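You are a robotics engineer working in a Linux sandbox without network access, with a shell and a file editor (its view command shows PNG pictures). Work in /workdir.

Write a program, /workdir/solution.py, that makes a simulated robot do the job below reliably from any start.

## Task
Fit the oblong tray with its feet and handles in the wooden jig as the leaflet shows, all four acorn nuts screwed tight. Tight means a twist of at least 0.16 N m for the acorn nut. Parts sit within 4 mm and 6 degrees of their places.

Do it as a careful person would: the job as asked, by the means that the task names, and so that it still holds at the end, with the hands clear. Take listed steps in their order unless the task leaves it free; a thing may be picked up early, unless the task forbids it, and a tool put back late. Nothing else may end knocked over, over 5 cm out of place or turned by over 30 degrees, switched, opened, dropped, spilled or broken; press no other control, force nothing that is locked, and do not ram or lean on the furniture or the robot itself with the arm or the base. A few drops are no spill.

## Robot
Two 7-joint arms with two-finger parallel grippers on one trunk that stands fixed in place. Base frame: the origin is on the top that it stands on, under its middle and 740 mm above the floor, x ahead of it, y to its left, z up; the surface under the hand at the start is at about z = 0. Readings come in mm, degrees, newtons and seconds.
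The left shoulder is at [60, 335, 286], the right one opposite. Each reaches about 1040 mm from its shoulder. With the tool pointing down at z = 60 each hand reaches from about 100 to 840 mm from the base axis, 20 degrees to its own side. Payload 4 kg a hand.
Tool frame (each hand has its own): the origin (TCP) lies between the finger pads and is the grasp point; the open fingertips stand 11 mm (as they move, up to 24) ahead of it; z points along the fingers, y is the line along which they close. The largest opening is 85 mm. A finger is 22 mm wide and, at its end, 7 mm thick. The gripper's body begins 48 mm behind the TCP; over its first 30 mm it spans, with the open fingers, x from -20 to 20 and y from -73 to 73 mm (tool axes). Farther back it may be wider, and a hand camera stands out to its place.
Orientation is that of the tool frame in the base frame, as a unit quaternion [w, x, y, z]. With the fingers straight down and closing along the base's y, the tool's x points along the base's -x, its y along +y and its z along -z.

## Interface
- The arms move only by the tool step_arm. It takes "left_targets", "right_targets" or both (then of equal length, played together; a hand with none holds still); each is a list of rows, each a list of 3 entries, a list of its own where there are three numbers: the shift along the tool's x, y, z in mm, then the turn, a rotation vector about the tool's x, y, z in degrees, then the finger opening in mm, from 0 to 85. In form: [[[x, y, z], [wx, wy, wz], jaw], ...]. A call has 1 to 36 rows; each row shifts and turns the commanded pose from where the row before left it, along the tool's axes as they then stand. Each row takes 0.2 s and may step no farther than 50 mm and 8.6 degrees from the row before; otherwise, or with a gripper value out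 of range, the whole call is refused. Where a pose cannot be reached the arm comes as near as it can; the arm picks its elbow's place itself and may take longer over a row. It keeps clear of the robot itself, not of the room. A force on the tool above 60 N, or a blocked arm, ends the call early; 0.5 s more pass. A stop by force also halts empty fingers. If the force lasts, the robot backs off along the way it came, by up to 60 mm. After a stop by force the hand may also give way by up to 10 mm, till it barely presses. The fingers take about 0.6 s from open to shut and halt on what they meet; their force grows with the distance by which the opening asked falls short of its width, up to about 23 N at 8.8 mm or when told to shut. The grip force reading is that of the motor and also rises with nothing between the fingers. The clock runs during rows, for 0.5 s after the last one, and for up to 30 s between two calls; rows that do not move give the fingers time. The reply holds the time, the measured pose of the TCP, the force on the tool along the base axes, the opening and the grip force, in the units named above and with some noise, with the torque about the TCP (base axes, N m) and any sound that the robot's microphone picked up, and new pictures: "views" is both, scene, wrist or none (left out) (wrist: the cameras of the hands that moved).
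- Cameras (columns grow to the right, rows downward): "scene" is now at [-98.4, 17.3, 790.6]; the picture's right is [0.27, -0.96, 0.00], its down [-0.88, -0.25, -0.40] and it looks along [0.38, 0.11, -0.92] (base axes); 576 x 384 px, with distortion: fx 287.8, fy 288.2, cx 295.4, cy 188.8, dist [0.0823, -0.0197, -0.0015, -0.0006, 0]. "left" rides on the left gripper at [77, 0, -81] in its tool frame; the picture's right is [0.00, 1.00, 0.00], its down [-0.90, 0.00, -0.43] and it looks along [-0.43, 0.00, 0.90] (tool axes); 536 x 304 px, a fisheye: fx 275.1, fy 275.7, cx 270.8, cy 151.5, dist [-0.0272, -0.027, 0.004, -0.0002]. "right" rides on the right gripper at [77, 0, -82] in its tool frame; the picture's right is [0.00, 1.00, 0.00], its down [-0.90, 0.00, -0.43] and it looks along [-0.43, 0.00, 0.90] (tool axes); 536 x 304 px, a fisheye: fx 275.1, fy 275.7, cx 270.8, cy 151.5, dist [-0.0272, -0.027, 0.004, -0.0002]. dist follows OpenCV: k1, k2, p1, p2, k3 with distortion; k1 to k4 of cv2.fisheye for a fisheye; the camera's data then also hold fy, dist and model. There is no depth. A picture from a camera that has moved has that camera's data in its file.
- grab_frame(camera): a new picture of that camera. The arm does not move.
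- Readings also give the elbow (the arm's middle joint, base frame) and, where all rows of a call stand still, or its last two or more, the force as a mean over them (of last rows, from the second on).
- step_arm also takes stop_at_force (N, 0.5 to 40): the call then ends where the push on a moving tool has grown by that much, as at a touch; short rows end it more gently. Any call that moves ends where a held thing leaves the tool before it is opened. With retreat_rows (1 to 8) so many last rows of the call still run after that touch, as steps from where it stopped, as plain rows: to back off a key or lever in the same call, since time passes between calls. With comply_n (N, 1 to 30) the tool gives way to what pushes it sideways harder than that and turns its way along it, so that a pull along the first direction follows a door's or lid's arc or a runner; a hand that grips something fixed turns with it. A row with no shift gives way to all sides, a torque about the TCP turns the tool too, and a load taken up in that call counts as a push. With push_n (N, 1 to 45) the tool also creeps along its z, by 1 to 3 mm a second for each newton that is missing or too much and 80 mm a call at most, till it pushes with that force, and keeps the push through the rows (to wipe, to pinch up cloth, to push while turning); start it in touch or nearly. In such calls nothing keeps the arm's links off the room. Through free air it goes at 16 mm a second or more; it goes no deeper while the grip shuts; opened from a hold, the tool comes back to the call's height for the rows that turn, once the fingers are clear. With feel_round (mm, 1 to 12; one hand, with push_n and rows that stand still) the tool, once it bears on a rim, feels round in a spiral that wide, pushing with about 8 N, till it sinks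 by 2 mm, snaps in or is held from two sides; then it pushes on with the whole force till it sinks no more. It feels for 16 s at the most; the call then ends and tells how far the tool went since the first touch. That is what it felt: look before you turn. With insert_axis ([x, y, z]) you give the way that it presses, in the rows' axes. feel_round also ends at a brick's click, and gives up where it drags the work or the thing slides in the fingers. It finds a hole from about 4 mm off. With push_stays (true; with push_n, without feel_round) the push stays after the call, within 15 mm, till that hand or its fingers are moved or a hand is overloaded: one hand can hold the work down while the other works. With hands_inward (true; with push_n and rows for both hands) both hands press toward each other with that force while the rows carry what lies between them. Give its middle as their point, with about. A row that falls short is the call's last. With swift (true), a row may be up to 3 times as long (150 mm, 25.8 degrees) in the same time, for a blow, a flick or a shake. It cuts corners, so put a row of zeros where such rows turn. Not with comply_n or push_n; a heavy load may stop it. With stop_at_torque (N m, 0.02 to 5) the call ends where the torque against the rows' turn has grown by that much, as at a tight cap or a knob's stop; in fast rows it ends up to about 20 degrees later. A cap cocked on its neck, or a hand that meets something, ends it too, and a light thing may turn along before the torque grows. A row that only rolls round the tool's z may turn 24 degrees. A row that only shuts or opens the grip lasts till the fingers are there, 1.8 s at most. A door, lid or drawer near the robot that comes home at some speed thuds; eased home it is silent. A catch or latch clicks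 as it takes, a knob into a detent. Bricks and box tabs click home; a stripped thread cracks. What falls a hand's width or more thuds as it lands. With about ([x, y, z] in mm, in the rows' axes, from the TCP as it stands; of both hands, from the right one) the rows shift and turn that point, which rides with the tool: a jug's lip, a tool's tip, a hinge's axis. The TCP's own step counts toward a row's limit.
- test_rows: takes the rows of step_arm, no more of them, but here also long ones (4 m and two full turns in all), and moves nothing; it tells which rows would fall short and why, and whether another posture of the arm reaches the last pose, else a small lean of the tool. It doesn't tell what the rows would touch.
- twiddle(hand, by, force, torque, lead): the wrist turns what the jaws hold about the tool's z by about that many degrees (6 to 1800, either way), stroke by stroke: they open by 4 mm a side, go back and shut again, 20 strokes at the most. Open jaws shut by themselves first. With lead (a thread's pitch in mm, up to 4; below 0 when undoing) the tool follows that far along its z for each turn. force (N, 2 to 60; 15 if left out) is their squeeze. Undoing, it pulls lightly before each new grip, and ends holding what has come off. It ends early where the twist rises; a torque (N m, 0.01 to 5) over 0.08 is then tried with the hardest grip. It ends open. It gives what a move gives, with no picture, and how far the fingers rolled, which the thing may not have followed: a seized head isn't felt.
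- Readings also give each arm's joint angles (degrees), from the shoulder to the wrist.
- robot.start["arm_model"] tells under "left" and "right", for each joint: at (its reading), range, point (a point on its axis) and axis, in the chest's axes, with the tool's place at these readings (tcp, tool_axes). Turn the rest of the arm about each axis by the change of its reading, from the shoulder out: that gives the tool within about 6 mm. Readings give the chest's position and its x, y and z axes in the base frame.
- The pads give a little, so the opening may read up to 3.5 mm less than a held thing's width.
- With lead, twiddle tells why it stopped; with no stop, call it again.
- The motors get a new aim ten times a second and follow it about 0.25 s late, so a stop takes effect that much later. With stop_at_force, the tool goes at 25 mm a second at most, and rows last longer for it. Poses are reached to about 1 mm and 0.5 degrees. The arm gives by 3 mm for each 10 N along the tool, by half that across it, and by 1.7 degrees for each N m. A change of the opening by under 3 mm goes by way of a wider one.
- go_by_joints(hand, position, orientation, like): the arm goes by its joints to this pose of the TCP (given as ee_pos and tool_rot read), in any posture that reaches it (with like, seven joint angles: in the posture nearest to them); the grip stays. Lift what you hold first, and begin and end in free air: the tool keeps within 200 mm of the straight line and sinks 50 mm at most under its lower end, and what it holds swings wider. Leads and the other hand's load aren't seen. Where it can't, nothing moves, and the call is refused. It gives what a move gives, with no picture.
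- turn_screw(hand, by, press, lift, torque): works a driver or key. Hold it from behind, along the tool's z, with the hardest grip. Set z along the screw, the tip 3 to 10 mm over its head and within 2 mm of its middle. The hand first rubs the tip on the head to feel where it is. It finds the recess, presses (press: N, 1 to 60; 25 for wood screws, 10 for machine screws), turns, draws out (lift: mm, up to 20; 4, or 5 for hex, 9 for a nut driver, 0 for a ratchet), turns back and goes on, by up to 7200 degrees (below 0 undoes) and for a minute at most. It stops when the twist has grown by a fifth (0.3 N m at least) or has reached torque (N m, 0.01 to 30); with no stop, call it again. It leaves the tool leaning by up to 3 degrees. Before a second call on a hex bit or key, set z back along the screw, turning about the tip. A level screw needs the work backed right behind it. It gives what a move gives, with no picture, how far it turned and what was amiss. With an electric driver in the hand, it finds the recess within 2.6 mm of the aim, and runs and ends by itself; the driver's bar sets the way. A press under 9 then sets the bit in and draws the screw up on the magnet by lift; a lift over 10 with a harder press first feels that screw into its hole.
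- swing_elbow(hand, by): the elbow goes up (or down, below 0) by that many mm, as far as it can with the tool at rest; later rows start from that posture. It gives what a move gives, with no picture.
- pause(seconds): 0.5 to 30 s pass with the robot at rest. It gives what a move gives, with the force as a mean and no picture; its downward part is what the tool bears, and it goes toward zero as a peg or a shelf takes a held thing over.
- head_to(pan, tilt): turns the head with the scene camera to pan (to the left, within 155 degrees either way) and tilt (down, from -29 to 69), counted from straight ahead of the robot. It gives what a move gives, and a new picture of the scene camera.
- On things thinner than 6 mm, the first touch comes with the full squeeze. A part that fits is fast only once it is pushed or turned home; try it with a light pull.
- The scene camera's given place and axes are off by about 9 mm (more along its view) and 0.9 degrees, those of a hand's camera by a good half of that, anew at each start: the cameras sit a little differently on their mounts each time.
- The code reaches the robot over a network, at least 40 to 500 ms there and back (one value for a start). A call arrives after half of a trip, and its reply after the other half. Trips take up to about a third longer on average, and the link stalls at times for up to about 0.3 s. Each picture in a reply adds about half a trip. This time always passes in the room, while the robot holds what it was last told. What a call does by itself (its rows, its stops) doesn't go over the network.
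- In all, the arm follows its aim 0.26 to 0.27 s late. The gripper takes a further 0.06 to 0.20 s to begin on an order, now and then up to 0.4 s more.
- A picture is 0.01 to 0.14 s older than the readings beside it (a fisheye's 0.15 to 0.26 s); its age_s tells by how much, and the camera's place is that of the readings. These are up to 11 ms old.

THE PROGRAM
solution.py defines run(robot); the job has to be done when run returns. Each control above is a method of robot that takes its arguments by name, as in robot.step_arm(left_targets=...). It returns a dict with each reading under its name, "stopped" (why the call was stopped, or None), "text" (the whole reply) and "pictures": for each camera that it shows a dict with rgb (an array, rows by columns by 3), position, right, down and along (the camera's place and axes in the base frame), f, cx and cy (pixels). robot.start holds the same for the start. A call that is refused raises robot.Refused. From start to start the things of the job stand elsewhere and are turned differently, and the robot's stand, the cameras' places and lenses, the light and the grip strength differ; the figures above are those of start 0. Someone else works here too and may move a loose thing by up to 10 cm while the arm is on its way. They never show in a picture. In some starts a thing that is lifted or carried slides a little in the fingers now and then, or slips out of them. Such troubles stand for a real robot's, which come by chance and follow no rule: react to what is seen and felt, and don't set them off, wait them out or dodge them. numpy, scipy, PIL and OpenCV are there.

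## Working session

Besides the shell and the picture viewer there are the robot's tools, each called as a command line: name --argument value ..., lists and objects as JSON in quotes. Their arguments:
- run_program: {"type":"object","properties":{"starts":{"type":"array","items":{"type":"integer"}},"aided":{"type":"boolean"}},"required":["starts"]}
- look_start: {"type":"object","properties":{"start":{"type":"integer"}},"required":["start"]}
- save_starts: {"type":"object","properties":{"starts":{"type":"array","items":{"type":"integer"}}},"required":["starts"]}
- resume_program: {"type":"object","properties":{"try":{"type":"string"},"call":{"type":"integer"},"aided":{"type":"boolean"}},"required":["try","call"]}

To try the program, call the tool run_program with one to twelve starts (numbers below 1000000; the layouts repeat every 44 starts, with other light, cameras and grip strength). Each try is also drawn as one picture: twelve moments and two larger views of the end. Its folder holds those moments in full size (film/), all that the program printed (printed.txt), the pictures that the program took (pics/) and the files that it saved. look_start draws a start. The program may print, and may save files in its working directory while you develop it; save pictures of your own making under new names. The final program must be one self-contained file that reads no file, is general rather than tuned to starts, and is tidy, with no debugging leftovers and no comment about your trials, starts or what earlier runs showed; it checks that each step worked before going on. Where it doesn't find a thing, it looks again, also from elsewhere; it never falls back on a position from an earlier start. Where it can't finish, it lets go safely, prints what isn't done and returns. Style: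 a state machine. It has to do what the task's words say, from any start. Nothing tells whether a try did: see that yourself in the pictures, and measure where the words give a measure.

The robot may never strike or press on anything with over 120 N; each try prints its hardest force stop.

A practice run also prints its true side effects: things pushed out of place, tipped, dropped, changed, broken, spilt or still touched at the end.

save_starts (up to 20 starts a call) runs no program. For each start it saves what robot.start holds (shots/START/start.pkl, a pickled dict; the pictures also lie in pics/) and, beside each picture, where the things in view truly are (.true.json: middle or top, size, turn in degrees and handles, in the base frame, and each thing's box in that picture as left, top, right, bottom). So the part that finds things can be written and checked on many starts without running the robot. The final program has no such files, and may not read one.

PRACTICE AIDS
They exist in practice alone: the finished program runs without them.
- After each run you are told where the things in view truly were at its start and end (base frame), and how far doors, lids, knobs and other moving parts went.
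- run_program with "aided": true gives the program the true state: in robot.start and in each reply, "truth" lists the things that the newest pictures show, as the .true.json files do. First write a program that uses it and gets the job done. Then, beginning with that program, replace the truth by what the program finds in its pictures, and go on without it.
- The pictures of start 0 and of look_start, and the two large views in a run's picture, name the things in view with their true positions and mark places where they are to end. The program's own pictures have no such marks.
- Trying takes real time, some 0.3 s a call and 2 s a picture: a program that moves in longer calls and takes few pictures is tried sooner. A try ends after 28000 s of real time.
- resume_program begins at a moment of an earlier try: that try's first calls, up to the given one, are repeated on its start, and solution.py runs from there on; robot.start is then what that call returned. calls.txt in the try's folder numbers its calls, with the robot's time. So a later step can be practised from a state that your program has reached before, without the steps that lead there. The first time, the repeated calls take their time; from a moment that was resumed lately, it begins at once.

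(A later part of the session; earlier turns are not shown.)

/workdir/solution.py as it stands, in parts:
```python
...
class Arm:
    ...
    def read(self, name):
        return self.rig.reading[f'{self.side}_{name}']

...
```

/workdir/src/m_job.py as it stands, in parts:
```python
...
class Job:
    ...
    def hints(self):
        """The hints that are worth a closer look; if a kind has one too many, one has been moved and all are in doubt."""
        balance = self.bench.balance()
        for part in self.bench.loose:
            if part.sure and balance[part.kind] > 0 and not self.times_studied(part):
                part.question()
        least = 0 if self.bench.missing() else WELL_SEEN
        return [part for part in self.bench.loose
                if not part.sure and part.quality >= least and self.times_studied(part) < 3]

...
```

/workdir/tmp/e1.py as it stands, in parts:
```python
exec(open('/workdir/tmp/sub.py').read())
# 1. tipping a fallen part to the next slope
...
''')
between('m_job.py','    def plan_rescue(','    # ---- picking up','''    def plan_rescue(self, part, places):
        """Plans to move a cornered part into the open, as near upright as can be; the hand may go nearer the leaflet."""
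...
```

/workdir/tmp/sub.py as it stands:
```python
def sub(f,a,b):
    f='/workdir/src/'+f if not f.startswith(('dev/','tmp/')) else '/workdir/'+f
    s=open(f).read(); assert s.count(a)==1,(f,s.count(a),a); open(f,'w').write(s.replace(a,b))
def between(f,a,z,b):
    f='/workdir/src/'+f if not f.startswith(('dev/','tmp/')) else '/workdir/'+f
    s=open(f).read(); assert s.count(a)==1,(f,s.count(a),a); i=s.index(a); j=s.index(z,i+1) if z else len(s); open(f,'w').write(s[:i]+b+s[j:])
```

```bash
cd /workdir && sed -n 2160,2462p solution.py
```

```text
            self.lay_down(arm)
            raise Mishap("the tray's far side has stayed on the table")
        return self.carry

    def moment(self, arm):
        """The tipping moment that a hand at rest bears."""
        self.rig.call('pause', seconds=1)
        return np.hypot(*arm.read('wrist_torque')[:2])

    def gripped(self, arm, part):
        """The pose of a part that the fingers have just closed on."""
        if part.kind == 'tray':
            return part.pose
        centred = shift(*-arm.tool[:3, 1] * carry(inverse(arm.tool), part.centre)[1]) @ part.pose
        found = fit(part.kind, part.pose, [self.rig.look(arm.side)], (3, 3, 0, 0, 0, 6), (7, 4, 3, 2, 1.5))
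        if found.match < 0.25 and part.tries % 3 and not part.astray:
            raise Mishap(f'the {part.kind} is not where it was')
        return found.pose if found.match > 0.6 else centred

    # ---- putting in

    def carry(self):
        """Takes the part to just over its goal; the tray, which may sag, stays well above the studs if it can."""
        task, arm = self.task, self.task.arm
        kind, goal = arm.load.kind, task.transfer.goal
        for height in (75, 50) if task.slot and kind == 'tray' else ():
            with suppress(NoWay):
                self.motion.go(arm, shift(z=height) @ goal @ inverse(arm.load.pose))
                return self.line_up_tray
        self.motion.go(arm, shift(z=CATCH[kind] + 16 if task.slot else 25) @ goal @ inverse(arm.load.pose))
        if not task.slot:
            return self.set_down
        if task.misses and kind in ('foot', 'nut'):
            self.check_hold(arm)
        return self.line_up_tray if kind == 'tray' else self.seat

    def check_hold(self, arm):
        """Looks at the foot or nut in the fingers, in which it may have slid down."""
        view, pose = self.rig.look(arm.side), arm.tool @ arm.load.pose
        level = turn(z=yaw_of(arm.tool @ turn(z=90)) - 90)
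        found = max((fit(arm.load.kind, shift(z=-drop) @ pose, [view], (1, 0.4, 5, 0.5, 2, 4), axes=level)
                     for drop in (0, 3, 6, 9, 12)), key=lambda found: found.snug)
        if found.match > 0.65:
            arm.load.pose = inverse(arm.tool) @ found.pose

    def line_up_tray(self):
        """Measures the tray's holes with the free hand's camera and brings them over the studs."""
        arm, transfer = self.task.arm, self.task.transfer
        viewer, view, height = self.rig.other(arm), None, np.inf
        for needed in np.linspace(0.7, 0.35, 9):
            held = arm.tool @ arm.load.pose
            view = self.rig.look(viewer.side) if view else self.motion.visit(place(held) - (0, 0, 15), (255, 295, 340))
            holes = find_holes(view, held, carry(transfer.grasp, (0, 0, TIP - 5)))
            if holes.match * holes.seen < needed:
                view = None
                continue
            arm.load.pose = inverse(arm.tool) @ holes.pose
            if gap(arm.load.pose, inverse(transfer.grasp))[1] > MOST_SAG:
                raise Mishap('the tray sags in the fingers')
            change, settled = gap(holes.pose, held), height < 30
            height = 22 if settled else 26 if change[1] < 2 else 40
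            arm.move(shift(z=height) @ transfer.goal @ inverse(arm.load.pose), 4)
            if settled and change[0] < 1.2 and change[1] < 0.8:
                return self.seat
        raise Mishap("the tray's holes can't be lined up")

    def seat(self):
        """Lowers the part into its slot, feeling round where it catches."""
        task, arm = self.task, self.task.arm
        kind, goal = arm.load.kind, task.transfer.goal
        tool = goal @ inverse(arm.load.pose)

        def lower():
            height = (arm.tool @ arm.load.pose)[2, 3] - goal[2, 3]
            arm.glide(shift(z=-height - 3) @ arm.aim, 0.7, stop_at_force=2.5)
            return (arm.tool @ arm.load.pose)[2, 3] - goal[2, 3]

        for height in (9, 5.5, 3) if kind != 'tray' else (3,):
            if arm.glide(shift(z=CATCH[kind] + height) @ tool, 3, stop_at_force=3):
                break
        first = height = lower()
        for radius in (1.2, 2.2, None):
            if -2.2 < height <= PLAY[kind] or 0 < height < first - 0.75 * CATCH[kind] and kind != 'nut':
                return self.release
            if radius and 0 < height < CATCH[kind] + SLIDE:
                self.feel_round(arm, shift(z=height) @ goal, radius)
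                height = lower()
        task.slot.tries += 1
        task.misses += 1
        arm.move(shift(z=max(CATCH[kind] + 16 - height, 16)) @ arm.aim, 2)
        taken = kind != 'tray' and height > CATCH[kind] + SLIDE + 4
        if taken:
            self.bench.loose.append(Thing(kind, goal, WELL_SEEN))
        if taken or task.misses > 1:
            raise Mishap(f'the {task.slot.name} does not go in')
        return self.carry

    def feel_round(self, arm, centre, radius):
        """Presses the held part down lightly and moves it round in a widening spiral, with a little waggle."""
        waggle = 2.5 * (1 + self.task.misses) if arm.load.kind == 'foot' else 0.4
        poses = [shift(*radius * min(1, n / 16) * vec(np.cos(n * np.pi / 4), np.sin(n * np.pi / 4)))
                 @ centre @ turn(z=waggle * np.sin(n * np.pi / 6)) @ inverse(arm.load.pose) for n in range(1, 25)]
        downward = (-arm.aim[2, :3]).round(4).tolist()
        arm.play(poses + [centre @ inverse(arm.load.pose)] * 3, push_n=3, insert_axis=downward)

    def unload(self, arm):
        """Enters the part that leaves the fingers as a hint, until it has been seen again."""
        part = self.task.part
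        part.pose, arm.load = arm.tool @ arm.load.pose, None
        self.bench.loose.append(part)

    def let_go(self, arm, opening):
        self.unload(arm)
        arm.grip(opening)
        arm.move(arm.aim @ shift(z=-40), 6)

    def release(self):
        """Lets go of a part that is in, and looks whether it stays there; a nut is felt for as it is screwed down."""
        arm, slot = self.task.arm, self.task.slot
        if slot.kind == 'nut':
            pivot, angles = arm.tool @ arm.load.pose, np.linspace(0, FIRST_TURN, 7)[1:]
            arm.play([shift(z=-angle / 360) @ turned_about(pivot, angle) @ arm.aim for angle in angles])
        self.let_go(arm, holds_of(slot.kind).release)
        slot.filled = True
        self.bench.loose.remove(self.task.part)
        if slot.kind != 'nut':
            self.confirm(slot, self.rig.look(arm.side))
        return self.choose

    def set_down(self):
        """Lowers the part until it touches the table and lets go of it, to be picked up afresh."""
        task, arm = self.task, self.task.arm
        tool = task.transfer.goal @ inverse(arm.load.pose)
        force = 7 if arm.load.kind == 'tray' else 2.5
        if not arm.glide(shift(z=10) @ tool, 3, stop_at_force=force):
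            arm.glide(shift(z=-12) @ tool, 1.2, stop_at_force=force)
        if arm.tool[2, 3] - tool[2, 3] > 16 and task.misses < 4:
            task.misses += 1
            self.bench.loose.append(Thing('nut', task.transfer.goal))
            raise Mishap(f'something is under the {arm.load.kind}')
        task.part.set_aside = True
        self.let_go(arm, min(OPEN, arm.width + 14))
        return self.choose

    # ---- checking

    def shows(self, view, slot):
        """Whether the view shows the part in its slot."""
        found = fit(slot.kind, slot.entry, [view], (2, 2, 0, 0, 0, 2), (5, 3, 2, 1.5))
        distance, angle = gap(found.pose, slot.entry)
        return found.match > 0.45 and found.seen > 0.3 and distance < (2.8 if slot.kind == 'foot' else 4) and angle < 5

    def confirm(self, slot, view):
        """Makes sure that the part is in its slot, by that view or by up to three more from other sides."""
        target, distances = carry(slot.pose, middle(slot.kind)), (290, 350) if slot.kind == 'tray' else (200, 250, 300)
        with suppress(NoWay):
            if self.shows(view, slot) or any(self.shows(self.motion.visit(target, distances), slot) for _ in range(3)):
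                return
        self.vacate(slot)

    def vacate(self, slot):
        """Gives up a part that isn't in its slot after all; it is then looked for round there."""
        slot.filled = False
        slot.tries += 1
        self.bench.loose.append(Thing(slot.kind, slot.pose, WELL_SEEN))
        raise Mishap(f'the {slot.name} has not stayed in its place')

    def inspect(self):
        """Looks over the uppermost parts of the assembly before the next step covers them, or after an upset."""
        filled, due = [slot for slot in self.bench.slots if slot.filled], self.bench.next_slot()
        if filled and filled[-1].kind != 'nut':
            view = self.motion.visit(carry(self.bench.jig, (0, 0, 40)), (270, 320, 380))
            for slot in filled:
                if slot.kind == filled[-1].kind:
                    self.confirm(slot, view)
            self.notice(view)
        self.stage, self.upset = due and due.kind, False
        return self.choose

    # ---- screwing

    def reach_nut(self):
        """Brings a hand's open fingers down round the nut that is to be screwed."""
        task, slot = self.task, self.task.slot
        slot.tries += 1
        options = [(stroke.cost + 0.6 * arm.resting, arm, stroke) for arm in self.rig.arms
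                   for stroke in strokes(self.motion.space(arm, [slot]), slot.pose, arm.aim)]
        for _, arm, stroke in sorted(options, key=lambda option: option[0])[:8]:
            with suppress(NoWay):
                self.motion.go(arm, stroke.at(stroke.first) @ shift(z=-40), STROKE_OPENING + 3)
                if self.motion.allows(arm, [stroke.at(roll) for roll in np.linspace(stroke.first, stroke.last, 9)]):
                    task.arm, task.stroke = arm, stroke
                    for back, step in ((26, 6), (12, 3), (0, 2)):
                        arm.move(stroke.at(stroke.first) @ shift(z=-back), step, stop_at_force=4)
                    return self.run_down
        raise Mishap(f'no hand can turn the {slot.name}')

    def run_down(self):
        """Turns the nut in short strokes beside the handle until it resists."""
        task, arm, stroke = self.task, self.task.arm, self.task.stroke
        while task.turned < 1.6 * THREAD * 360:
            poses, jaws = [], []
            for roll in (stroke.roll_of(arm.aim), stroke.last, stroke.last):
                back, onward = stroke.rows(roll, stroke.first), stroke.rows(stroke.first, stroke.last)
                poses += back + onward
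                jaws += [STROKE_OPENING] * len(back) + [0] * len(onward)
            if arm.play(poses, jaws, stop_at_torque=0.12):
                return self.tighten
            task.turned += 3 * (stroke.last - stroke.first)
            if abs(arm.width - holds_of('nut').width) > 3:
                self.vacate(task.slot)
        return self.tighten

    def tighten(self):
        """Twists the nut with the hardest grip until the wrist feels that it is tight."""
        task, arm, stroke = self.task, self.task.arm, self.task.stroke
        roll = float(np.clip(-12, stroke.first, stroke.last - 24))
        for _ in range(3):
            arm.grip(STROKE_OPENING)
            arm.play(stroke.rows(stroke.roll_of(arm.aim), roll))
            twist = TWISTS[min(task.misses, len(TWISTS) - 1)]
            reply = self.rig.call('twiddle', hand=arm.side, by=24, force=60, torque=twist, lead=1)
            arm.resume()
            arm.jaw = arm.width
            if 'rose to the torque' in (reply['stopped'] or ''):
                return self.gauge
        task.misses += 1
        if task.misses > 5:
            raise Mishap(f'the {task.slot.name} does not get tight')
        return self.run_down

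    def gauge(self):
        """Touches the tight nut's top, to make sure that it has come all the way down."""
        arm, slot, stroke = self.task.arm, self.task.slot, self.task.stroke
        tool = stroke.at(stroke.roll_of(arm.aim))
        arm.move(tool @ shift(z=-40), 6)
        arm.grip(0)
        touched = arm.glide(tool @ shift(z=-15), 1.5, stop_at_force=2.5)
        top = carry(inverse(slot.pose), carry(arm.tool, (0, 0, TIP)))[2]
        slot.tight = bool(touched) and top < NUT_HEIGHT + THREAD / 2
        arm.move(tool @ shift(z=-50), 6)
        if not slot.tight:
            raise Mishap(f'the {slot.name} binds before it is down')
        return self.choose

    # ---- when something has gone wrong

    def recover(self):
        """Frees the hands: a part that is still held is set down, one that has fallen is looked for."""
        if not self.bench or not self.bench.slots:
            return self.survey
        self.upset, self.hunt, self.studied = True, None, []
        for arm in self.rig.arms:
            if arm.load and not arm.holding:
                self.unload(arm)
                part = self.task.part
                part.pose = upright(*part.centre[:2], 0, yaw_of(part.pose))
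                part.pose[2, 3] = self.bench.level(part.centre) if part.kind != 'tray' else 0
            if not arm.load and arm.tool[2, 3] < 110:
                arm.grip(max(arm.jaw, min(OPEN, arm.width + 11)))
                arm.glide(arm.aim @ shift(z=-40), 5)
        return self.put_away if any(arm.load for arm in self.rig.arms) else self.choose

    def put_away(self):
        """Takes the held part to a free place on the table, upright if that can be done."""
        task, arm = self.task, self.task.arm
        if arm.load.kind == 'tray':     # if it has sagged, the table will push it back
            arm.load.pose = inverse(task.transfer.grasp)
            arm.glide(shift(z=max(0, 160 - arm.aim[2, 3])) @ arm.aim, 8)
        places = self.motion.free_places(arm.load.kind, place(arm.tool))
        for goals in (places, places @ laid(arm.load.kind, arm.tool @ arm.load.pose)) if len(places) else ():
            tools = goals @ inverse(arm.load.pose)
            costs = place_costs(self.motion.space(arm), tools, round(arm.width + 14)) + swing(tools, arm.aim)
            for index in np.argsort(costs)[:min(12, np.count_nonzero(np.isfinite(costs)))]:
                with suppress(NoWay):
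                    self.motion.go(arm, shift(z=25) @ tools[index])
                    task.slot, task.transfer.goal = None, goals[index]
                    return self.carry
        print(f'there is no free place for the {arm.load.kind}')
        self.lay_down(arm)
        return self.choose

    def lay_down(self, arm):
        """Lowers the held part onto whatever is under it and lets go."""
        arm.glide(shift(z=-arm.aim[2, 3]) @ arm.aim, 3, stop_at_force=3)
        self.let_go(arm, min(OPEN, arm.width + 12))

    def finish(self):
        """Lets go of anything still held, takes the hands clear and tells what isn't done."""
        for arm in self.rig.arms:
            with suppress(Mishap):
                if arm.load:
                    self.lay_down(arm)
            with suppress(Mishap):
                if self.motion:
                    self.motion.rest(arm)
        slots = self.bench.slots if self.bench else []
        undone = [slot.name for slot in slots if not slot.done] if slots else ['everything']
        print('not done: ' + ', '.join(undone) if undone else 'the tray is fitted and its four nuts are tight')


def run(robot):
    Job(robot).run()
```

```bash
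cd /workdir && sed -n 1536,1592p solution.py; python3 - <<'E'
exec(open('/workdir/tmp/sub.py').read())
sub('m_job.py','"""The hints that are worth a closer look; if a kind has one too many, one has been moved and all are in doubt."""','"""The hints that are worth a closer look; if a kind has one too many, all of that kind are in doubt."""')
E
cat build.py; ls dev
```

```text
                gain, pixel, pose = max(((*blob.cover(kind, shift(*spot[:2], level) @ pose), pose) for pose in poses),
                                        key=lambda guess: guess[0])
                yield gain, kind, shift(*blob.lens.on_level(pixel, height)[:2], level) @ pose


def identify(view, bench, evidence, blob):
    """The part that explains most of a blob, or None; one that stands is the likelier.

    Its quality runs from about 0.2 for a glimpse to over 1 for a close look.
    """
    options = sorted(((gain * (1 if tilt_of(pose) < 45 else 0.8), kind, pose)
                      for gain, kind, pose in guesses(Blob(view, evidence, blob), bench)), key=lambda guess: -guess[0])
    best, most = None, 0
    for gain, kind, pose in options[:4]:
        if gain > max(40, 0.6 * options[0][0]):
            sharpness = view.sharpness(place(pose))
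            found = fit(kind, pose, [view], FLAT * (1, 1, 1, 1, 1, 3), (2 + 3 * sharpness, 3, 2, 1.5))
            gain, purity, seen = agreement(evidence, view.lens, kind, found.pose)
            gain *= (1 + found.match) * (1 if tilt_of(pose) < 45 else 0.8)
            rests = abs(bench.level(carry(found.pose, middle(kind))) - underside(kind, pose)) < 5
            if gain > most and rests and purity > 0.4 * seen and found.match > 0.4:
                best, most = Thing(kind, found.pose, min(sharpness, 1.4) * found.match * seen * found.seen), gain
    return best


def spot(view, bench, evidence, wanted):
    """The parts that the view shows where wanted(point) holds; brass that fits no shape is a faint hint."""
    evidence, open_blobs, sightings = evidence.copy(), patches_of(evidence), []
    for _ in range(30):
        count, labels, statistics, centres = cv2.connectedComponentsWithStats(open_blobs)
        points = view.lens.on_level(centres[1:], 15) if count > 1 else []
        areas = [area / view.sharpness(point) ** 2 * wanted(point) for area, point in zip(statistics[1:, 4], points)]
        if max(areas, default=0) < 110:
            break
        blob, point = labels == 1 + np.argmax(areas), points[np.argmax(areas)]
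        sighting = identify(view, bench, evidence, blob)
        if sighting:
            sightings.append(sighting)
            explained = shadow(view.lens, sighting, 1)
            evidence[explained] = 0
            blob = explained if np.any(blob & explained) else blob
        elif view.lens.fisheye and max(areas) * view.likeness('bare brass')[blob].mean() > 90:
            level = float(bench.level(point))
            sightings.append(Thing('nut', shift(*view.lens.on_level(view.lens.project(point), level + 15)[:2], level)))
        open_blobs[blob] = 0
        if sighting and view.lens.fisheye:
            open_blobs = cv2.morphologyEx(open_blobs, cv2.MORPH_OPEN, np.ones((2, 2)))
    return sightings


def overlap(one, other):
    """Whether two parts claim the same room."""
    first, second = (carry_balls(part.pose, part_balls(part.kind)) for part in (one, other))
    return np.min(cdist(first[:, :2], second[:, :2]) - first[:, 3:] - second[:, 3]) < -6


def notice(view, bench, wanted):
"""build.py final | dev [extra python] | resume RUNDIR CALL [extra python]"""
import glob, sys, base64, shutil, time, os
src = ''.join(open(f).read() for f in sorted(glob.glob('/workdir/src/[a-z]_*.py')))
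mode = sys.argv[1]
if mode != 'final':
    src += open('/workdir/dev/wrap.py').read()
    extra = sys.argv[2:]
    if mode == 'resume':
        f = sorted(glob.glob(f'/workdir/runs/{extra[0]}/state_{int(extra[1]):04d}_*'), key=os.path.getmtime)[0]; print(f)
        src += f"\n_RESUME = {base64.b64encode(open(f,'rb').read())!r}\n_RESUME_CALL = {int(extra[1])}\n"; extra = extra[2:]
    for e in extra: src += '\n' + (open(e).read() if e.endswith('.py') else e) + '\n'
compile(src, 'solution.py', 'exec'); open('/workdir/solution.py', 'w').write(src)
shutil.copytree('/workdir/src', f'/workdir/bak/src_{time.strftime("%d_%H%M%S")}')
print(len(src.splitlines()), 'lines')
cam0.py
e1.py
e10.py
e11.py
e12.py
e13.py
e14.py
e15.py
e16.py
e17.py
e18.py
e19.py
e2.py
e20.py
e21.py
e3.py
e4.py
e5.py
e6.py
e7.py
e8.py
e9.py
layouts.pkl
lib0.py
lib1.py
load.py
wrap.py
x_drop.py
x_rescue.py
x_slip.py
x_slip2.py
x_stop_tray.py
```

```bash
cd /workdir && cat dev/wrap.py; python3 build.py dev "PATIENCE = 2900"
```

```text
# ================================================================ development wrapper
import pickle as _pk, time as _tm, traceback as _tb, base64 as _b64, zlib as _zl, builtins as _bi
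np.set_printoptions(precision=1, suppress=True, linewidth=200)
_LOG = open('log.txt', 'w')
def print(*a, **k):
    _bi.print(*a, file=_LOG, flush=True)
    if not str(a[0]).startswith(('  ', '[')): _bi.print(f"@{_S['job'].rig.reading['time']:.0f}s #{_S['calls']}" if _S['job'] else '', *a)
_S = dict(calls=0, looks=0, state='', truth=None, job=None)
_KIND = {'tray foot': 'foot', 'oblong tray': 'tray', 'tray handle': 'handle', 'acorn nut': 'nut', 'leaflet': 'leaflet'}
def _ps(P): return f"({P[0,3]:.1f} {P[1,3]:.1f} {P[2,3]:.1f} y{yaw_of(P):.1f} t{tilt_of(P):.1f})"
def _true(kind, pose):
    c = carry(pose, middle(kind)); T = [t for t in (_S['truth'] or []) if _KIND.get(t['name']) == kind]
    if not T: return ''
    t = min(T, key=lambda t: np.linalg.norm(vec(*t['centre']) - c)); e = c - t['centre']
    return f" err[{e[0]:.1f} {e[1]:.1f} {e[2]:.1f} y{wrapped(yaw_of(pose) - t['yaw'], dict(SYMMETRY, leaflet=360)[kind]) * (kind != 'nut'):.1f} T{t['tilt']} z{t['foot_top_z'][0]:.0f}]"
_call0 = Rig.call
def _call(self, control, **a):
    _S['calls'] += 1
    r = _call0(self, control, **a)
    if r.get('truth') and control == 'grab_frame': _S['truth'] = r['truth']
    odd = {k: v for k, v in r.items() if not k.startswith(('left_', 'right_', 'chest', 'stopped')) and k not in ('taken', 'text', 'time', 'truth', 'pictures', 'head pan, tilt', 'arm_model') and 'joints allow' not in k and 'so far' not in k}
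    if control == 'test_rows': odd = {k: v for k, v in odd.items() if 'fall short' in k}
    if r.get('stopped') and not ('stop_at_force' in a and 'changed by as much' in r['stopped']): odd['STOP'] = r['stopped']
    if odd: print(f"      #{_S['calls']} {control}", str(odd)[:330])
    if control == 'swing_elbow': print('      swing', a, 'now off', np.linalg.norm(posture(a['hand'], self.arms[SIDES.index(a['hand'])].tool)[1] - r[a['hand'] + '_elbow']).round())
    return r
Rig.call = _call
_look0 = Rig.look
def _look(self, name):
    v = _look0(self, name); j = _S['job']
    pic = dict(v.picture); pic['rgb'] = cv2.imencode('.png', pic['rgb'])[1]
    b = j.bench
    d = dict(pic=pic, name=name, last={k: x for k, x in self.reading.items() if k not in ('pictures', 'arm_model', 'text', 'truth')}, truth=_S['truth'], state=_S['state'],
             wood=v.camera.wood, mount=v.camera.mount, call=_S['calls'], load={a.side: (a.load.kind, a.load.pose) for a in self.arms if a.load},
             bench=b and dict(top=b.top.astype(np.float16), jig=b.jig, leaflet=b.leaflet, wall=b.wall, loose=[(p.kind, p.pose, p.quality, p.sure) for p in b.loose], filled=[s.filled for s in b.slots], untouched=b.untouched))
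    open(f"look_{_S['looks']:03d}.pkl", 'wb').write(_zl.compress(_pk.dumps(d), 1)); v.number = _S['looks']; _S['looks'] += 1
    return v
Rig.look = _look
_fit0 = fit
def fit(kind, pose, views, *a, **k):
    f = _fit0(kind, pose, views, *a, **k)
    import sys; who = sys._getframe(1).f_code.co_name
    if who not in ('identify', '<genexpr>', 'examine') and not (who == 'search' and kind == 'jig' and views[0].lens.fisheye):
        print(f"      fit {who} L{getattr(views[0], 'number', '')} {kind} {_ps(f.pose)} m{f.match:.2f} s{f.seen:.2f} d{twist_between(pose, f.pose)}" + (_true('tray' if kind == 'holes' else kind, f.pose) if kind != 'jig' else ''))
    return f
_cal0 = calibrate
def calibrate(jig, views):
    p, m = _cal0(jig, views); print('      calibrate', _ps(jig), '->', _ps(p), np.round(np.array(m) * 100).astype(int), {k: c.mount.round(2).tolist() for k, c in _S['job'].rig.cameras.items()}); return p, m
_spot0 = spot
def spot(view, *a):
    S = _spot0(view, *a)
    if _S['state'] != 'measure_jig' or not view.lens.fisheye:
        print(f"      spot L{getattr(view, 'number', '')}", ' | '.join(f"{s.kind}{'-lying' if s.fallen else ''} q{s.quality:.2f} ({s.pose[0,3]:.0f} {s.pose[1,3]:.0f} {s.pose[2,3]:.0f})" + _true(s.kind, s.pose) for s in S))
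    return S
_ex0, _ext0, _rel0 = examine, examine_tray, relocate
def _show(t): return f"{t.kind} {_ps(t.pose)} q{t.quality:.2f}" + _true(t.kind, t.pose) if t else 'NONE'
def examine(views, bench, point):
    t = _ex0(views, bench, point); print(f"      examine L{[v.number for v in views]} at {point.round()} -> {_show(t)}"); return t
def examine_tray(views, pose):
    t = _ext0(views, pose); print(f"      examine_tray L{[v.number for v in views]} -> {_show(t)}"); return t
def relocate(view, part):
    p = _rel0(view, part); print(f"      relocate L{view.number} {part.kind} was{_true(part.kind, part.pose)} -> " + ('NONE' if p is None else _ps(p) + _true(part.kind, p))); return p
_glide0 = Arm.glide
def _glide(self, end, step=20.0, **o):
    r = _glide0(self, end, step, **o); j = _S['job']
    if 'stop_at_force' in o and _S['state'] == 'gauge': print(f"      gauge {carry(inverse(j.task.slot.pose), carry(self.tool, (0, 0, TIP)))} {r}"[:60])
    if 'stop_at_force' in o and self.load and j.task.transfer and (r or step < 2):
        print(f"      lowered: off goal {twist_between(j.task.transfer.goal, self.tool @ self.load.pose)} F{self.read('force')} w{self.width} {'touch' if r else 'free'}")
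    return r
Arm.glide = _glide
_play0 = Arm.play
def _play(self, poses, jaws=None, **o):
    r = _play0(self, poses, jaws, **o)
    if _S['state'] == 'run_down' and self.jaw == 0: print(f"      stroke T{self.read('wrist_torque')} F{self.read('force')} w{self.width} g{self.read('gripper_force')}")
    return r
Arm.play = _play
_take0 = Job.take_on
def _take(self, part, slot):
    r = _take0(self, part, slot); t = self.task and self.task.transfer
    print(f"      plan {part.kind} {_ps(part.pose)} q{part.quality:.2f} -> {slot and slot.name}: " + (f"{t.side}{' RESCUE w%.0f'%t.holds.width if self.bench.doubt else ''} cost {t.cost:.1f} skew {t.skew:.1f} goal {_ps(t.goal)}" if r else 'NONE'))
    return r
Job.take_on = _take
def _state(name):
    f = getattr(Job, name)
    def g(self):
        _S['state'] = name
        print(f"[{self.rig.reading['time']:.0f}s #{_S['calls']} cpu{_tm.process_time():.0f}] {name}", flush=True)
        if self.bench and self.bench.slots:
            keep = dict(bench=self.bench, cameras=self.rig.cameras, stage=self.stage, state=name, looks=self.motion.looks, more=dict(upset=self.upset, studied=self.studied), tried=self.motion.tried, task=self.task and {**vars(self.task), 'arm': self.task.arm and self.task.arm.side},
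                        arms=[{k: v for k, v in vars(a).items() if k != 'rig'} for a in self.rig.arms], reading={k: x for k, x in self.rig.reading.items() if k not in ('pictures', 'arm_model', 'text', 'truth')})
            open(f"state_{_S['calls']:04d}_{name}.pkl", 'wb').write(_zl.compress(_dumps(keep), 1))
        if _STOP(self, name): return None
        if name in ('seat', 'set_down') and self.task.arm.load and self.rig.robot.start.get('truth') is not None and self.task.arm.load.kind != 'tray':
            a = self.task.arm; self.rig.look(a.side); print('      HELD', a.load.kind, _true(a.load.kind, a.tool @ a.load.pose), 'w', a.width, a.load.width)
        r = f(self)
        if name == 'take_stock' and r == self.choose:
            for p in self.bench.loose: print(f"      stock {p.kind} {_ps(p.pose)} q{p.quality:.2f} {'sure' if p.sure else ''}")
        if name == 'measure_jig':
            for p in self.bench.loose: print(f"      loose {p.kind} {_ps(p.pose)} q{p.quality:.2f} {'sure' if p.sure else ''}")
            print('      leaflet', _ps(self.bench.leaflet), 'wall', _ps(self.bench.wall))
        return r
    setattr(Job, name, g)
class _P(_pk.Pickler):
    def persistent_id(self, o): return o.__name__ if isinstance(o, type) and o.__name__ in ('Bench', 'Thing', 'Slot', 'Load', 'Transfer', 'Camera', 'Stroke', 'Holds') else None
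class _U(_pk.Unpickler):
    def persistent_load(self, n): return globals()[n]
def _dumps(o):
    import io; f = io.BytesIO(); _P(f).dump(o); return f.getvalue()
for _n in 'survey measure_jig take_stock study put_away choose approach grasp carry line_up_tray seat release set_down inspect reach_nut run_down tighten gauge recover'.split(): _state(_n)
def _STOP(job, name): return False
_RESUME = None
def run(robot):
    if _RESUME:
        import io; k = _U(io.BytesIO(_zl.decompress(_b64.b64decode(_RESUME)))).load(); _S['calls'] = _RESUME_CALL
        robot.start = {**k['reading'], **robot.start, 'pictures': {}}
    job = _S['job'] = Job(robot)
    if _RESUME:
        job.bench, job.rig.cameras, job.stage = k['bench'], k['cameras'], k['stage']; job.motion = Motion(job.rig, job.bench); job.motion.looks, job.motion.tried = k['looks'], k['tried']; vars(job).update(k['more'])
        for a, v in zip(job.rig.arms, k['arms']): vars(a).update(v)
        if k['task']: job.task = Task(**{**k['task'], 'arm': k['task']['arm'] and job.rig.arms[SIDES.index(k['task']['arm'])]})
        job.survey = getattr(job, k['state'])
    try: job.run()
    except Exception: print('CRASH', _tb.format_exc())
    print(f"END {job.rig.reading['time']:.0f}s calls {_S['calls']} looks {_S['looks']} cpu {_tm.process_time():.0f} mishaps {job.mishaps}")
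2590 lines
```

run_program --starts '[89,91,92,93,94,95,96,97,98,99,100,101]' --aided true

```text
start 89: the program ran to its end; ended at 1356 s after 669 calls; force stops 0; side effects: none; picture: runs/037_start89/film.png
truly, at the start (base frame, mm): tray foot middle [419.0, 70.0, 24.0], turned 109.0 degrees; tray foot middle [332.0, -9.0, 24.0], turned 170.0 degrees; tray foot middle [502.0, -76.0, 24.0], turned 71.0 degrees; tray foot middle [122.0, 41.0, 24.0], turned -66.0 degrees; oblong tray middle [896.0, 149.0, 12.0], turned 19.0 degrees; tray handle middle [679.0, -128.0, 25.0], turned 80.0 degrees; tray handle middle [322.0, -80.0, 25.0], turned -91.0 degrees; acorn nut middle [667.0, 218.0, 15.0], turned 59.0 degrees; acorn nut middle [334.0, -221.0, 15.0], turned 162.0 degrees; acorn nut middle [424.0, -11.0, 15.0], turned -33.0 degrees; acorn nut middle [548.0, 118.0, 15.0], turned 137.0 degrees; leaflet middle [628.0, -308.0, 133.0], turned 178.0 degrees
truly, at the end (base frame, mm): tray foot middle [498.0, -32.0, 35.0], turned -92.0 degrees; oblong tray middle [601.0, 20.0, 55.0], turned 0.0 degrees; tray handle middle [702.0, 20.0, 71.0], turned -180.0 degrees; tray handle middle [498.0, 21.0, 71.0], turned 0.0 degrees; acorn nut middle [498.0, 72.0, 64.0], turned -18.0 degrees; acorn nut middle [498.0, -32.0, 64.0], turned 165.0 degrees; acorn nut middle [702.0, -32.0, 64.0], turned -144.0 degrees; acorn nut middle [702.0, 72.0, 64.0], turned -158.0 degrees
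@194s #133 the foot has slipped out of the fingers
@1356s #669 the tray is fitted and its four nuts are tight
@1356s #669 END 1356s calls 669 looks 98 cpu 61 mishaps 1

start 91: the program ran to its end; ended at 1286 s after 602 calls; force stops 0; side effects: none; picture: runs/037_start91/film.png
truly, at the start (base frame, mm): tray foot middle [410.0, -113.0, 24.0], turned -70.0 degrees; tray foot middle [308.0, -333.0, 24.0], turned -89.0 degrees; tray foot middle [263.0, -346.0, 24.0], turned -154.0 degrees; tray foot middle [84.0, -137.0, 24.0], turned 50.0 degrees; oblong tray middle [334.0, 384.0, 12.0], turned -50.0 degrees; tray handle middle [373.0, -184.0, 25.0], turned 89.0 degrees; tray handle middle [387.0, -323.0, 25.0], turned -4.0 degrees; acorn nut middle [129.0, -44.0, 15.0], turned -166.0 degrees; acorn nut middle [228.0, 164.0, 15.0], turned -77.0 degrees; acorn nut middle [207.0, -250.0, 15.0], turned -170.0 degrees; acorn nut middle [360.0, -115.0, 15.0], turned 25.0 degrees; leaflet middle [675.0, 95.0, 133.0], turned -89.0 degrees
truly, at the end (base frame, mm): tray foot middle [382.0, -52.0, 35.0], turned 178.0 degrees; oblong tray middle [330.0, 51.0, 55.0], turned -90.0 degrees; tray handle middle [330.0, 152.0, 71.0], turned -90.0 degrees; tray handle middle [330.0, -52.0, 71.0], turned -90.0 degrees; acorn nut middle [278.0, -52.0, 64.0], turned -129.0 degrees; acorn nut middle [382.0, 152.0, 64.0], turned 144.0 degrees; acorn nut middle [382.0, -52.0, 64.0], turned 166.0 degrees; acorn nut middle [278.0, 152.0, 64.0], turned -64.0 degrees
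@1286s #602 the tray is fitted and its four nuts are tight
@1286s #602 END 1286s calls 602 looks 84 cpu 53 mishaps 0

start 92: the program ran to its end; ended at 1232 s after 600 calls; force stops 0; side effects: none; picture: runs/037_start92/film.png
truly, at the start (base frame, mm): tray foot middle [295.0, 203.0, 24.0], turned -117.0 degrees; tray foot middle [113.0, 6.0, 24.0], turned 94.0 degrees; tray foot middle [67.0, 85.0, 24.0], turned -165.0 degrees; tray foot middle [322.0, -38.0, 24.0], turned 112.0 degrees; oblong tray middle [813.0, 128.0, 12.0], turned -142.0 degrees; tray handle middle [388.0, -118.0, 25.0], turned 68.0 degrees; tray handle middle [234.0, 5.0, 25.0], turned 150.0 degrees; acorn nut middle [357.0, 208.0, 15.0], turned 14.0 degrees; acorn nut middle [491.0, 62.0, 15.0], turned -104.0 degrees; acorn nut middle [514.0, 144.0, 15.0], turned 165.0 degrees; acorn nut middle [450.0, 134.0, 15.0], turned -19.0 degrees; leaflet middle [541.0, -350.0, 133.0], turned 176.0 degrees
truly, at the end (base frame, mm): tray foot middle [652.0, -82.0, 35.0], turned 0.0 degrees; tray foot middle [652.0, 21.0, 35.0], turned 90.0 degrees; tray foot middle [448.0, -82.0, 35.0], turned 90.0 degrees; oblong tray middle [549.0, -31.0, 55.0], turned 180.0 degrees; tray handle middle [448.0, -29.0, 71.0], turned 0.0 degrees; tray handle middle [652.0, -31.0, 71.0], turned 0.0 degrees; acorn nut middle [652.0, 21.0, 64.0], turned -3.0 degrees; acorn nut middle [448.0, -82.0, 64.0], turned -96.0 degrees; acorn nut middle [652.0, -82.0, 64.0], turned 173.0 degrees; acorn nut middle [448.0, 22.0, 64.0], turned -13.0 degrees
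@1232s #600 the tray is fitted and its four nuts are tight
@1232s #600 END 1232s calls 600 looks 81 cpu 47 mishaps 0

start 93: the program ran to its end; ended at 1250 s after 576 calls; force stops 0; side effects: none; picture: runs/037_start93/film.png
truly, at the start (base frame, mm): tray foot middle [399.0, -89.0, 24.0], turned -40.0 degrees; tray foot middle [132.0, 54.0, 24.0], turned -169.0 degrees; tray foot middle [212.0, 60.0, 24.0], turned -12.0 degrees; tray foot middle [325.0, -162.0, 24.0], turned 3.0 degrees; oblong tray middle [861.0, 153.0, 12.0], turned 22.0 degrees; tray handle middle [321.0, -68.0, 25.0], turned 180.0 degrees; tray handle middle [172.0, -167.0, 25.0], turned 60.0 degrees; acorn nut middle [246.0, -60.0, 15.0], turned -27.0 degrees; acorn nut middle [548.0, 133.0, 15.0], turned 19.0 degrees; acorn nut middle [385.0, 157.0, 15.0], turned 115.0 degrees; acorn nut middle [152.0, 9.0, 15.0], turned -79.0 degrees; leaflet middle [636.0, -328.0, 133.0], turned -174.0 degrees
truly, at the end (base frame, mm): tray foot middle [652.0, 22.0, 35.0], turned -1.0 degrees; tray foot middle [448.0, -82.0, 35.0], turned -92.0 degrees; tray foot middle [448.0, 22.0, 35.0], turned -2.0 degrees; tray foot middle [652.0, -82.0, 35.0], turned -1.0 degrees; oblong tray middle [550.0, -29.0, 55.0], turned 0.0 degrees; tray handle middle [651.0, -30.0, 71.0], turned 0.0 degrees; tray handle middle [448.0, -31.0, 71.0], turned -180.0 degrees; acorn nut middle [448.0, 22.0, 64.0], turned -19.0 degrees; acorn nut middle [652.0, 22.0, 64.0], turned 65.0 degrees; acorn nut middle [652.0, -82.0, 64.0], turned 32.0 degrees; acorn nut middle [448.0, -82.0, 64.0], turned -66.0 degrees
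@340s #229 the tray has slipped out of the fingers
@498s #333 the fingers have met something beside the handle
@1250s #576 the tray is fitted and its four nuts are tight
@1250s #576 END 1250s calls 576 looks 79 cpu 44 mishaps 2

start 94: the program ran to its end; ended at 1842 s after 803 calls; force stops 0; side effects: none; picture: runs/037_start94/film.png
truly, at the start (base frame, mm): tray foot middle [133.0, -232.0, 24.0], turned 19.0 degrees; tray foot middle [201.0, -193.0, 24.0], turned 179.0 degrees; tray foot middle [86.0, -90.0, 24.0], turned -121.0 degrees; tray foot middle [139.0, -36.0, 24.0], turned -14.0 degrees; oblong tray middle [389.0, 469.0, 12.0], turned -162.0 degrees; tray handle middle [398.0, -82.0, 25.0], turned 33.0 degrees; tray handle middle [378.0, -245.0, 25.0], turned -89.0 degrees; acorn nut middle [413.0, 49.0, 15.0], turned -5.0 degrees; acorn nut middle [264.0, 136.0, 15.0], turned 139.0 degrees; acorn nut middle [272.0, 291.0, 15.0], turned 24.0 degrees; acorn nut middle [299.0, -24.0, 15.0], turned 37.0 degrees; leaflet middle [701.0, 300.0, 133.0], turned -95.0 degrees
truly, at the end (base frame, mm): tray foot middle [432.0, 98.0, 35.0], turned -2.0 degrees; oblong tray middle [380.0, 199.0, 55.0], turned 90.0 degrees; tray handle middle [379.0, 301.0, 71.0], turned 90.0 degrees; tray handle middle [380.0, 99.0, 71.0], turned -90.0 degrees; acorn nut middle [328.0, 302.0, 64.0], turned -101.0 degrees; acorn nut middle [432.0, 98.0, 64.0], turned 87.0 degrees; acorn nut middle [432.0, 302.0, 64.0], turned -155.0 degrees; acorn nut middle [328.0, 98.0, 64.0], turned 38.0 degrees
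@211s #114 the foot has slipped out of the fingers
@413s #225 the foot has slipped out of the fingers
@1841s #803 the tray is fitted and its four nuts are tight
@1841s #803 END 1841s calls 803 looks 116 cpu 68 mishaps 2

start 95: the program ran to its end; ended at 1301 s after 611 calls; force stops 0; side effects: none; picture: runs/037_start95/film.png
truly, at the start (base frame, mm): tray foot middle [487.0, -86.0, 24.0], turned 88.0 degrees; tray foot middle [183.0, -42.0, 24.0], turned -100.0 degrees; tray foot middle [415.0, -120.0, 24.0], turned -5.0 degrees; tray foot middle [331.0, 0.0, 24.0], turned 143.0 degrees; oblong tray middle [937.0, 144.0, 12.0], turned -42.0 degrees; tray handle middle [404.0, -31.0, 25.0], turned 27.0 degrees; tray handle middle [671.0, -100.0, 25.0], turned 90.0 degrees; acorn nut middle [444.0, 182.0, 15.0], turned 169.0 degrees; acorn nut middle [311.0, -77.0, 15.0], turned -93.0 degrees; acorn nut middle [378.0, 276.0, 15.0], turned 128.0 degrees; acorn nut middle [147.0, 78.0, 15.0], turned -151.0 degrees; leaflet middle [561.0, -304.0, 133.0], turned 177.0 degrees
truly, at the end (base frame, mm): tray foot middle [702.0, 72.0, 35.0], turned 89.0 degrees; tray foot middle [498.0, -32.0, 35.0], turned -90.0 degrees; tray foot middle [498.0, 72.0, 35.0], turned 178.0 degrees; oblong tray middle [601.0, 20.0, 55.0], turned 0.0 degrees; tray handle middle [499.0, 20.0, 71.0], turned 0.0 degrees; tray handle middle [702.0, 20.0, 71.0], turned -180.0 degrees; acorn nut middle [702.0, 72.0, 64.0], turned -126.0 degrees; acorn nut middle [702.0, -32.0, 64.0], turned 152.0 degrees; acorn nut middle [498.0, 72.0, 64.0], turned 104.0 degrees; acorn nut middle [498.0, -32.0, 64.0], turned 33.0 degrees
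@309s #220 the handle has slipped out of the fingers
@1301s #611 the tray is fitted and its four nuts are tight
@1301s #611 END 1301s calls 611 looks 87 cpu 50 mishaps 1

start 96: the program ran to its end; ended at 1653 s after 742 calls; force stops 0; side effects: none; picture: runs/037_start96/film.png
truly, at the start (base frame, mm): tray foot middle [301.0, 69.0, 24.0], turned 70.0 degrees; tray foot middle [213.0, 305.0, 24.0], turned 80.0 degrees; tray foot middle [403.0, 1.0, 24.0], turned -73.0 degrees; tray foot middle [425.0, 314.0, 24.0], turned 94.0 degrees; oblong tray middle [873.0, 14.0, 12.0], turned 69.0 degrees; tray handle middle [617.0, -133.0, 25.0], turned 127.0 degrees; tray handle middle [280.0, -147.0, 25.0], turned 78.0 degrees; acorn nut middle [268.0, 225.0, 15.0], turned 48.0 degrees; acorn nut middle [272.0, -57.0, 15.0], turned -9.0 degrees; acorn nut middle [559.0, 238.0, 15.0], turned 132.0 degrees; acorn nut middle [391.0, -132.0, 15.0], turned -51.0 degrees; leaflet middle [549.0, -299.0, 133.0], turned 178.0 degrees
truly, at the end (base frame, mm): tray foot middle [702.0, -32.0, 35.0], turned -90.0 degrees; tray foot middle [498.0, -32.0, 35.0], turned 0.0 degrees; tray foot middle [702.0, 72.0, 35.0], turned -92.0 degrees; tray foot middle [498.0, 72.0, 35.0], turned 90.0 degrees; oblong tray middle [601.0, 20.0, 55.0], turned 0.0 degrees; tray handle middle [702.0, 20.0, 71.0], turned -180.0 degrees; tray handle middle [499.0, 20.0, 71.0], turned 0.0 degrees; acorn nut middle [498.0, -32.0, 64.0], turned 20.0 degrees; acorn nut middle [498.0, 72.0, 64.0], turned 60.0 degrees; acorn nut middle [702.0, 72.0, 64.0], turned 115.0 degrees; acorn nut middle [702.0, -32.0, 64.0], turned -162.0 degrees
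@581s #355 the handle has slipped out of the fingers
@666s #397 the fingers have missed the handle
@703s #420 the fingers have missed the handle
@759s #447 the fingers have met something beside the handle
@1653s #742 the tray is fitted and its four nuts are tight
@1653s #742 END 1653s calls 742 looks 107 cpu 63 mishaps 4

start 97: the program ran to its end; ended at 1552 s after 661 calls; force stops 0; side effects: none; picture: runs/037_start97/film.png
truly, at the start (base frame, mm): tray foot middle [346.0, -361.0, 24.0], turned -44.0 degrees; tray foot middle [180.0, -236.0, 24.0], turned 163.0 degrees; tray foot middle [392.0, -388.0, 24.0], turned -160.0 degrees; tray foot middle [492.0, -289.0, 24.0], turned 85.0 degrees; oblong tray middle [400.0, 376.0, 12.0], turned -32.0 degrees; tray handle middle [472.0, -223.0, 25.0], turned 85.0 degrees; tray handle middle [265.0, -220.0, 25.0], turned 128.0 degrees; acorn nut middle [486.0, -92.0, 15.0], turned 54.0 degrees; acorn nut middle [297.0, -308.0, 15.0], turned -98.0 degrees; acorn nut middle [402.0, -490.0, 15.0], turned 91.0 degrees; acorn nut middle [439.0, -174.0, 15.0], turned -119.0 degrees; leaflet middle [655.0, -27.0, 133.0], turned -90.0 degrees
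truly, at the end (base frame, mm): tray foot middle [328.0, -102.0, 35.0], turned -92.0 degrees; tray foot middle [432.0, -102.0, 35.0], turned -92.0 degrees; oblong tray middle [379.0, 1.0, 55.0], turned -90.0 degrees; tray handle middle [380.0, 102.0, 71.0], turned 91.0 degrees; tray handle middle [380.0, -101.0, 71.0], turned 90.0 degrees; acorn nut middle [432.0, 102.0, 64.0], turned 17.0 degrees; acorn nut middle [328.0, -102.0, 64.0], turned -95.0 degrees; acorn nut middle [432.0, -102.0, 64.0], turned 98.0 degrees; acorn nut middle [328.0, 102.0, 64.0], turned -144.0 degrees
@607s #333 the tray's holes can't be lined up
@1552s #661 the tray is fitted and its four nuts are tight
@1552s #661 END 1552s calls 661 looks 96 cpu 52 mishaps 1

start 98: the program ran to its end; ended at 1484 s after 603 calls; force stops 0; side effects: none; picture: runs/037_start98/film.png
truly, at the start (base frame, mm): tray foot middle [432.0, -110.0, 24.0], turned 76.0 degrees; tray foot middle [841.0, 105.0, 24.0], turned -179.0 degrees; tray foot middle [602.0, 6.0, 24.0], turned 123.0 degrees; tray foot middle [540.0, 146.0, 24.0], turned 22.0 degrees; oblong tray middle [205.0, -97.0, 12.0], turned -79.0 degrees; tray handle middle [759.0, 180.0, 25.0], turned -144.0 degrees; tray handle middle [763.0, -262.0, 25.0], turned -119.0 degrees; acorn nut middle [440.0, 184.0, 15.0], turned -41.0 degrees; acorn nut middle [663.0, -111.0, 15.0], turned 57.0 degrees; acorn nut middle [883.0, -69.0, 15.0], turned 124.0 degrees; acorn nut middle [913.0, 70.0, 15.0], turned -47.0 degrees; leaflet middle [378.0, 353.0, 133.0], turned -4.0 degrees
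truly, at the end (base frame, mm): tray foot middle [552.0, 82.0, 35.0], turned 88.0 degrees; oblong tray middle [450.0, 29.0, 55.0], turned 0.0 degrees; tray handle middle [348.0, 31.0, 71.0], turned 180.0 degrees; tray handle middle [552.0, 30.0, 71.0], turned -180.0 degrees; acorn nut middle [348.0, -22.0, 64.0], turned -73.0 degrees; acorn nut middle [348.0, 82.0, 64.0], turned 64.0 degrees; acorn nut middle [552.0, -22.0, 64.0], turned -1.0 degrees; acorn nut middle [552.0, 82.0, 64.0], turned -101.0 degrees
@1484s #603 the tray is fitted and its four nuts are tight
@1484s #603 END 1484s calls 603 looks 78 cpu 47 mishaps 0

start 99: the program ran to its end; ended at 1372 s after 664 calls; force stops 0; side effects: none; picture: runs/037_start99/film.png
truly, at the start (base frame, mm): tray foot middle [233.0, 58.0, 24.0], turned 23.0 degrees; tray foot middle [582.0, 91.0, 24.0], turned -67.0 degrees; tray foot middle [312.0, -109.0, 24.0], turned 1.0 degrees; tray foot middle [187.0, -50.0, 24.0], turned 150.0 degrees; oblong tray middle [895.0, 3.0, 12.0], turned -117.0 degrees; tray handle middle [618.0, -209.0, 25.0], turned 90.0 degrees; tray handle middle [286.0, 210.0, 25.0], turned 107.0 degrees; acorn nut middle [237.0, -24.0, 15.0], turned 6.0 degrees; acorn nut middle [376.0, -38.0, 15.0], turned 61.0 degrees; acorn nut middle [149.0, 104.0, 15.0], turned -124.0 degrees; acorn nut middle [129.0, -70.0, 15.0], turned 163.0 degrees; leaflet middle [565.0, -371.0, 133.0], turned -179.0 degrees
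truly, at the end (base frame, mm): tray foot middle [448.0, 22.0, 35.0], turned -2.0 degrees; oblong tray middle [551.0, -31.0, 55.0], turned -180.0 degrees; tray handle middle [652.0, -31.0, 71.0], turned -180.0 degrees; tray handle middle [449.0, -30.0, 71.0], turned 0.0 degrees; acorn nut middle [652.0, -82.0, 64.0], turned -111.0 degrees; acorn nut middle [652.0, 22.0, 64.0], turned 133.0 degrees; acorn nut middle [448.0, 22.0, 64.0], turned -119.0 degrees; acorn nut middle [448.0, -82.0, 64.0], turned -98.0 degrees
@1040s #515 the nut has slipped out of the fingers
@1113s #557 the nut has slipped out of the fingers
@1372s #664 the tray is fitted and its four nuts are tight
@1372s #664 END 1372s calls 664 looks 97 cpu 58 mishaps 2

start 100: the program ran to its end; ended at 1384 s after 588 calls; force stops 0; side effects: none; picture: runs/037_start100/film.png
truly, at the start (base frame, mm): tray foot middle [174.0, -372.0, 24.0], turned 114.0 degrees; tray foot middle [429.0, 72.0, 24.0], turned 45.0 degrees; tray foot middle [321.0, -411.0, 24.0], turned -25.0 degrees; tray foot middle [182.0, -260.0, 24.0], turned 159.0 degrees; oblong tray middle [327.0, 312.0, 12.0], turned 93.0 degrees; tray handle middle [472.0, -68.0, 25.0], turned -130.0 degrees; tray handle middle [274.0, -302.0, 25.0], turned -57.0 degrees; acorn nut middle [50.0, -212.0, 15.0], turned 123.0 degrees; acorn nut middle [76.0, -105.0, 15.0], turned -78.0 degrees; acorn nut middle [331.0, -174.0, 15.0], turned 132.0 degrees; acorn nut middle [391.0, -324.0, 15.0], turned -30.0 degrees; leaflet middle [654.0, -51.0, 133.0], turned -91.0 degrees
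truly, at the end (base frame, mm): tray foot middle [382.0, -102.0, 35.0], turned -90.0 degrees; oblong tray middle [330.0, 1.0, 55.0], turned 90.0 degrees; tray handle middle [330.0, 102.0, 71.0], turned -90.0 degrees; tray handle middle [330.0, -101.0, 71.0], turned -90.0 degrees; acorn nut middle [382.0, -102.0, 64.0], turned 90.0 degrees; acorn nut middle [382.0, 102.0, 64.0], turned -47.0 degrees; acorn nut middle [278.0, 102.0, 64.0], turned -97.0 degrees; acorn nut middle [278.0, -102.0, 64.0], turned 14.0 degrees
@1384s #588 the tray is fitted and its four nuts are tight
@1384s #588 END 1384s calls 588 looks 79 cpu 47 mishaps 0

start 101: the program ran to its end; ended at 1159 s after 519 calls; force stops 0; side effects: none; picture: runs/037_start101/film.png
truly, at the start (base frame, mm): tray foot middle [228.0, 24.0, 24.0], turned -148.0 degrees; tray foot middle [581.0, 158.0, 24.0], turned -84.0 degrees; tray foot middle [160.0, 57.0, 24.0], turned -153.0 degrees; tray foot middle [524.0, 164.0, 24.0], turned 133.0 degrees; oblong tray middle [864.0, 69.0, 12.0], turned -112.0 degrees; tray handle middle [370.0, -37.0, 25.0], turned 174.0 degrees; tray handle middle [498.0, 306.0, 25.0], turned 39.0 degrees; acorn nut middle [315.0, -48.0, 15.0], turned -78.0 degrees; acorn nut middle [250.0, -147.0, 15.0], turned -126.0 degrees; acorn nut middle [404.0, 66.0, 15.0], turned 11.0 degrees; acorn nut middle [201.0, 287.0, 15.0], turned -48.0 degrees; leaflet middle [708.0, -250.0, 133.0], turned 178.0 degrees
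truly, at the end (base frame, mm): oblong tray middle [600.0, 20.0, 55.0], turned -180.0 degrees; tray handle middle [703.0, 19.0, 71.0], turned 0.0 degrees; tray handle middle [499.0, 20.0, 71.0], turned 0.0 degrees; acorn nut middle [702.0, -32.0, 64.0], turned 158.0 degrees; acorn nut middle [498.0, 72.0, 64.0], turned 179.0 degrees; acorn nut middle [702.0, 72.0, 64.0], turned 78.0 degrees; acorn nut middle [498.0, -32.0, 64.0], turned -36.0 degrees
@849s #432 the nut has slipped out of the fingers
@1159s #519 the tray is fitted and its four nuts are tight
@1159s #519 END 1159s calls 519 looks 72 cpu 38 mishaps 1
```

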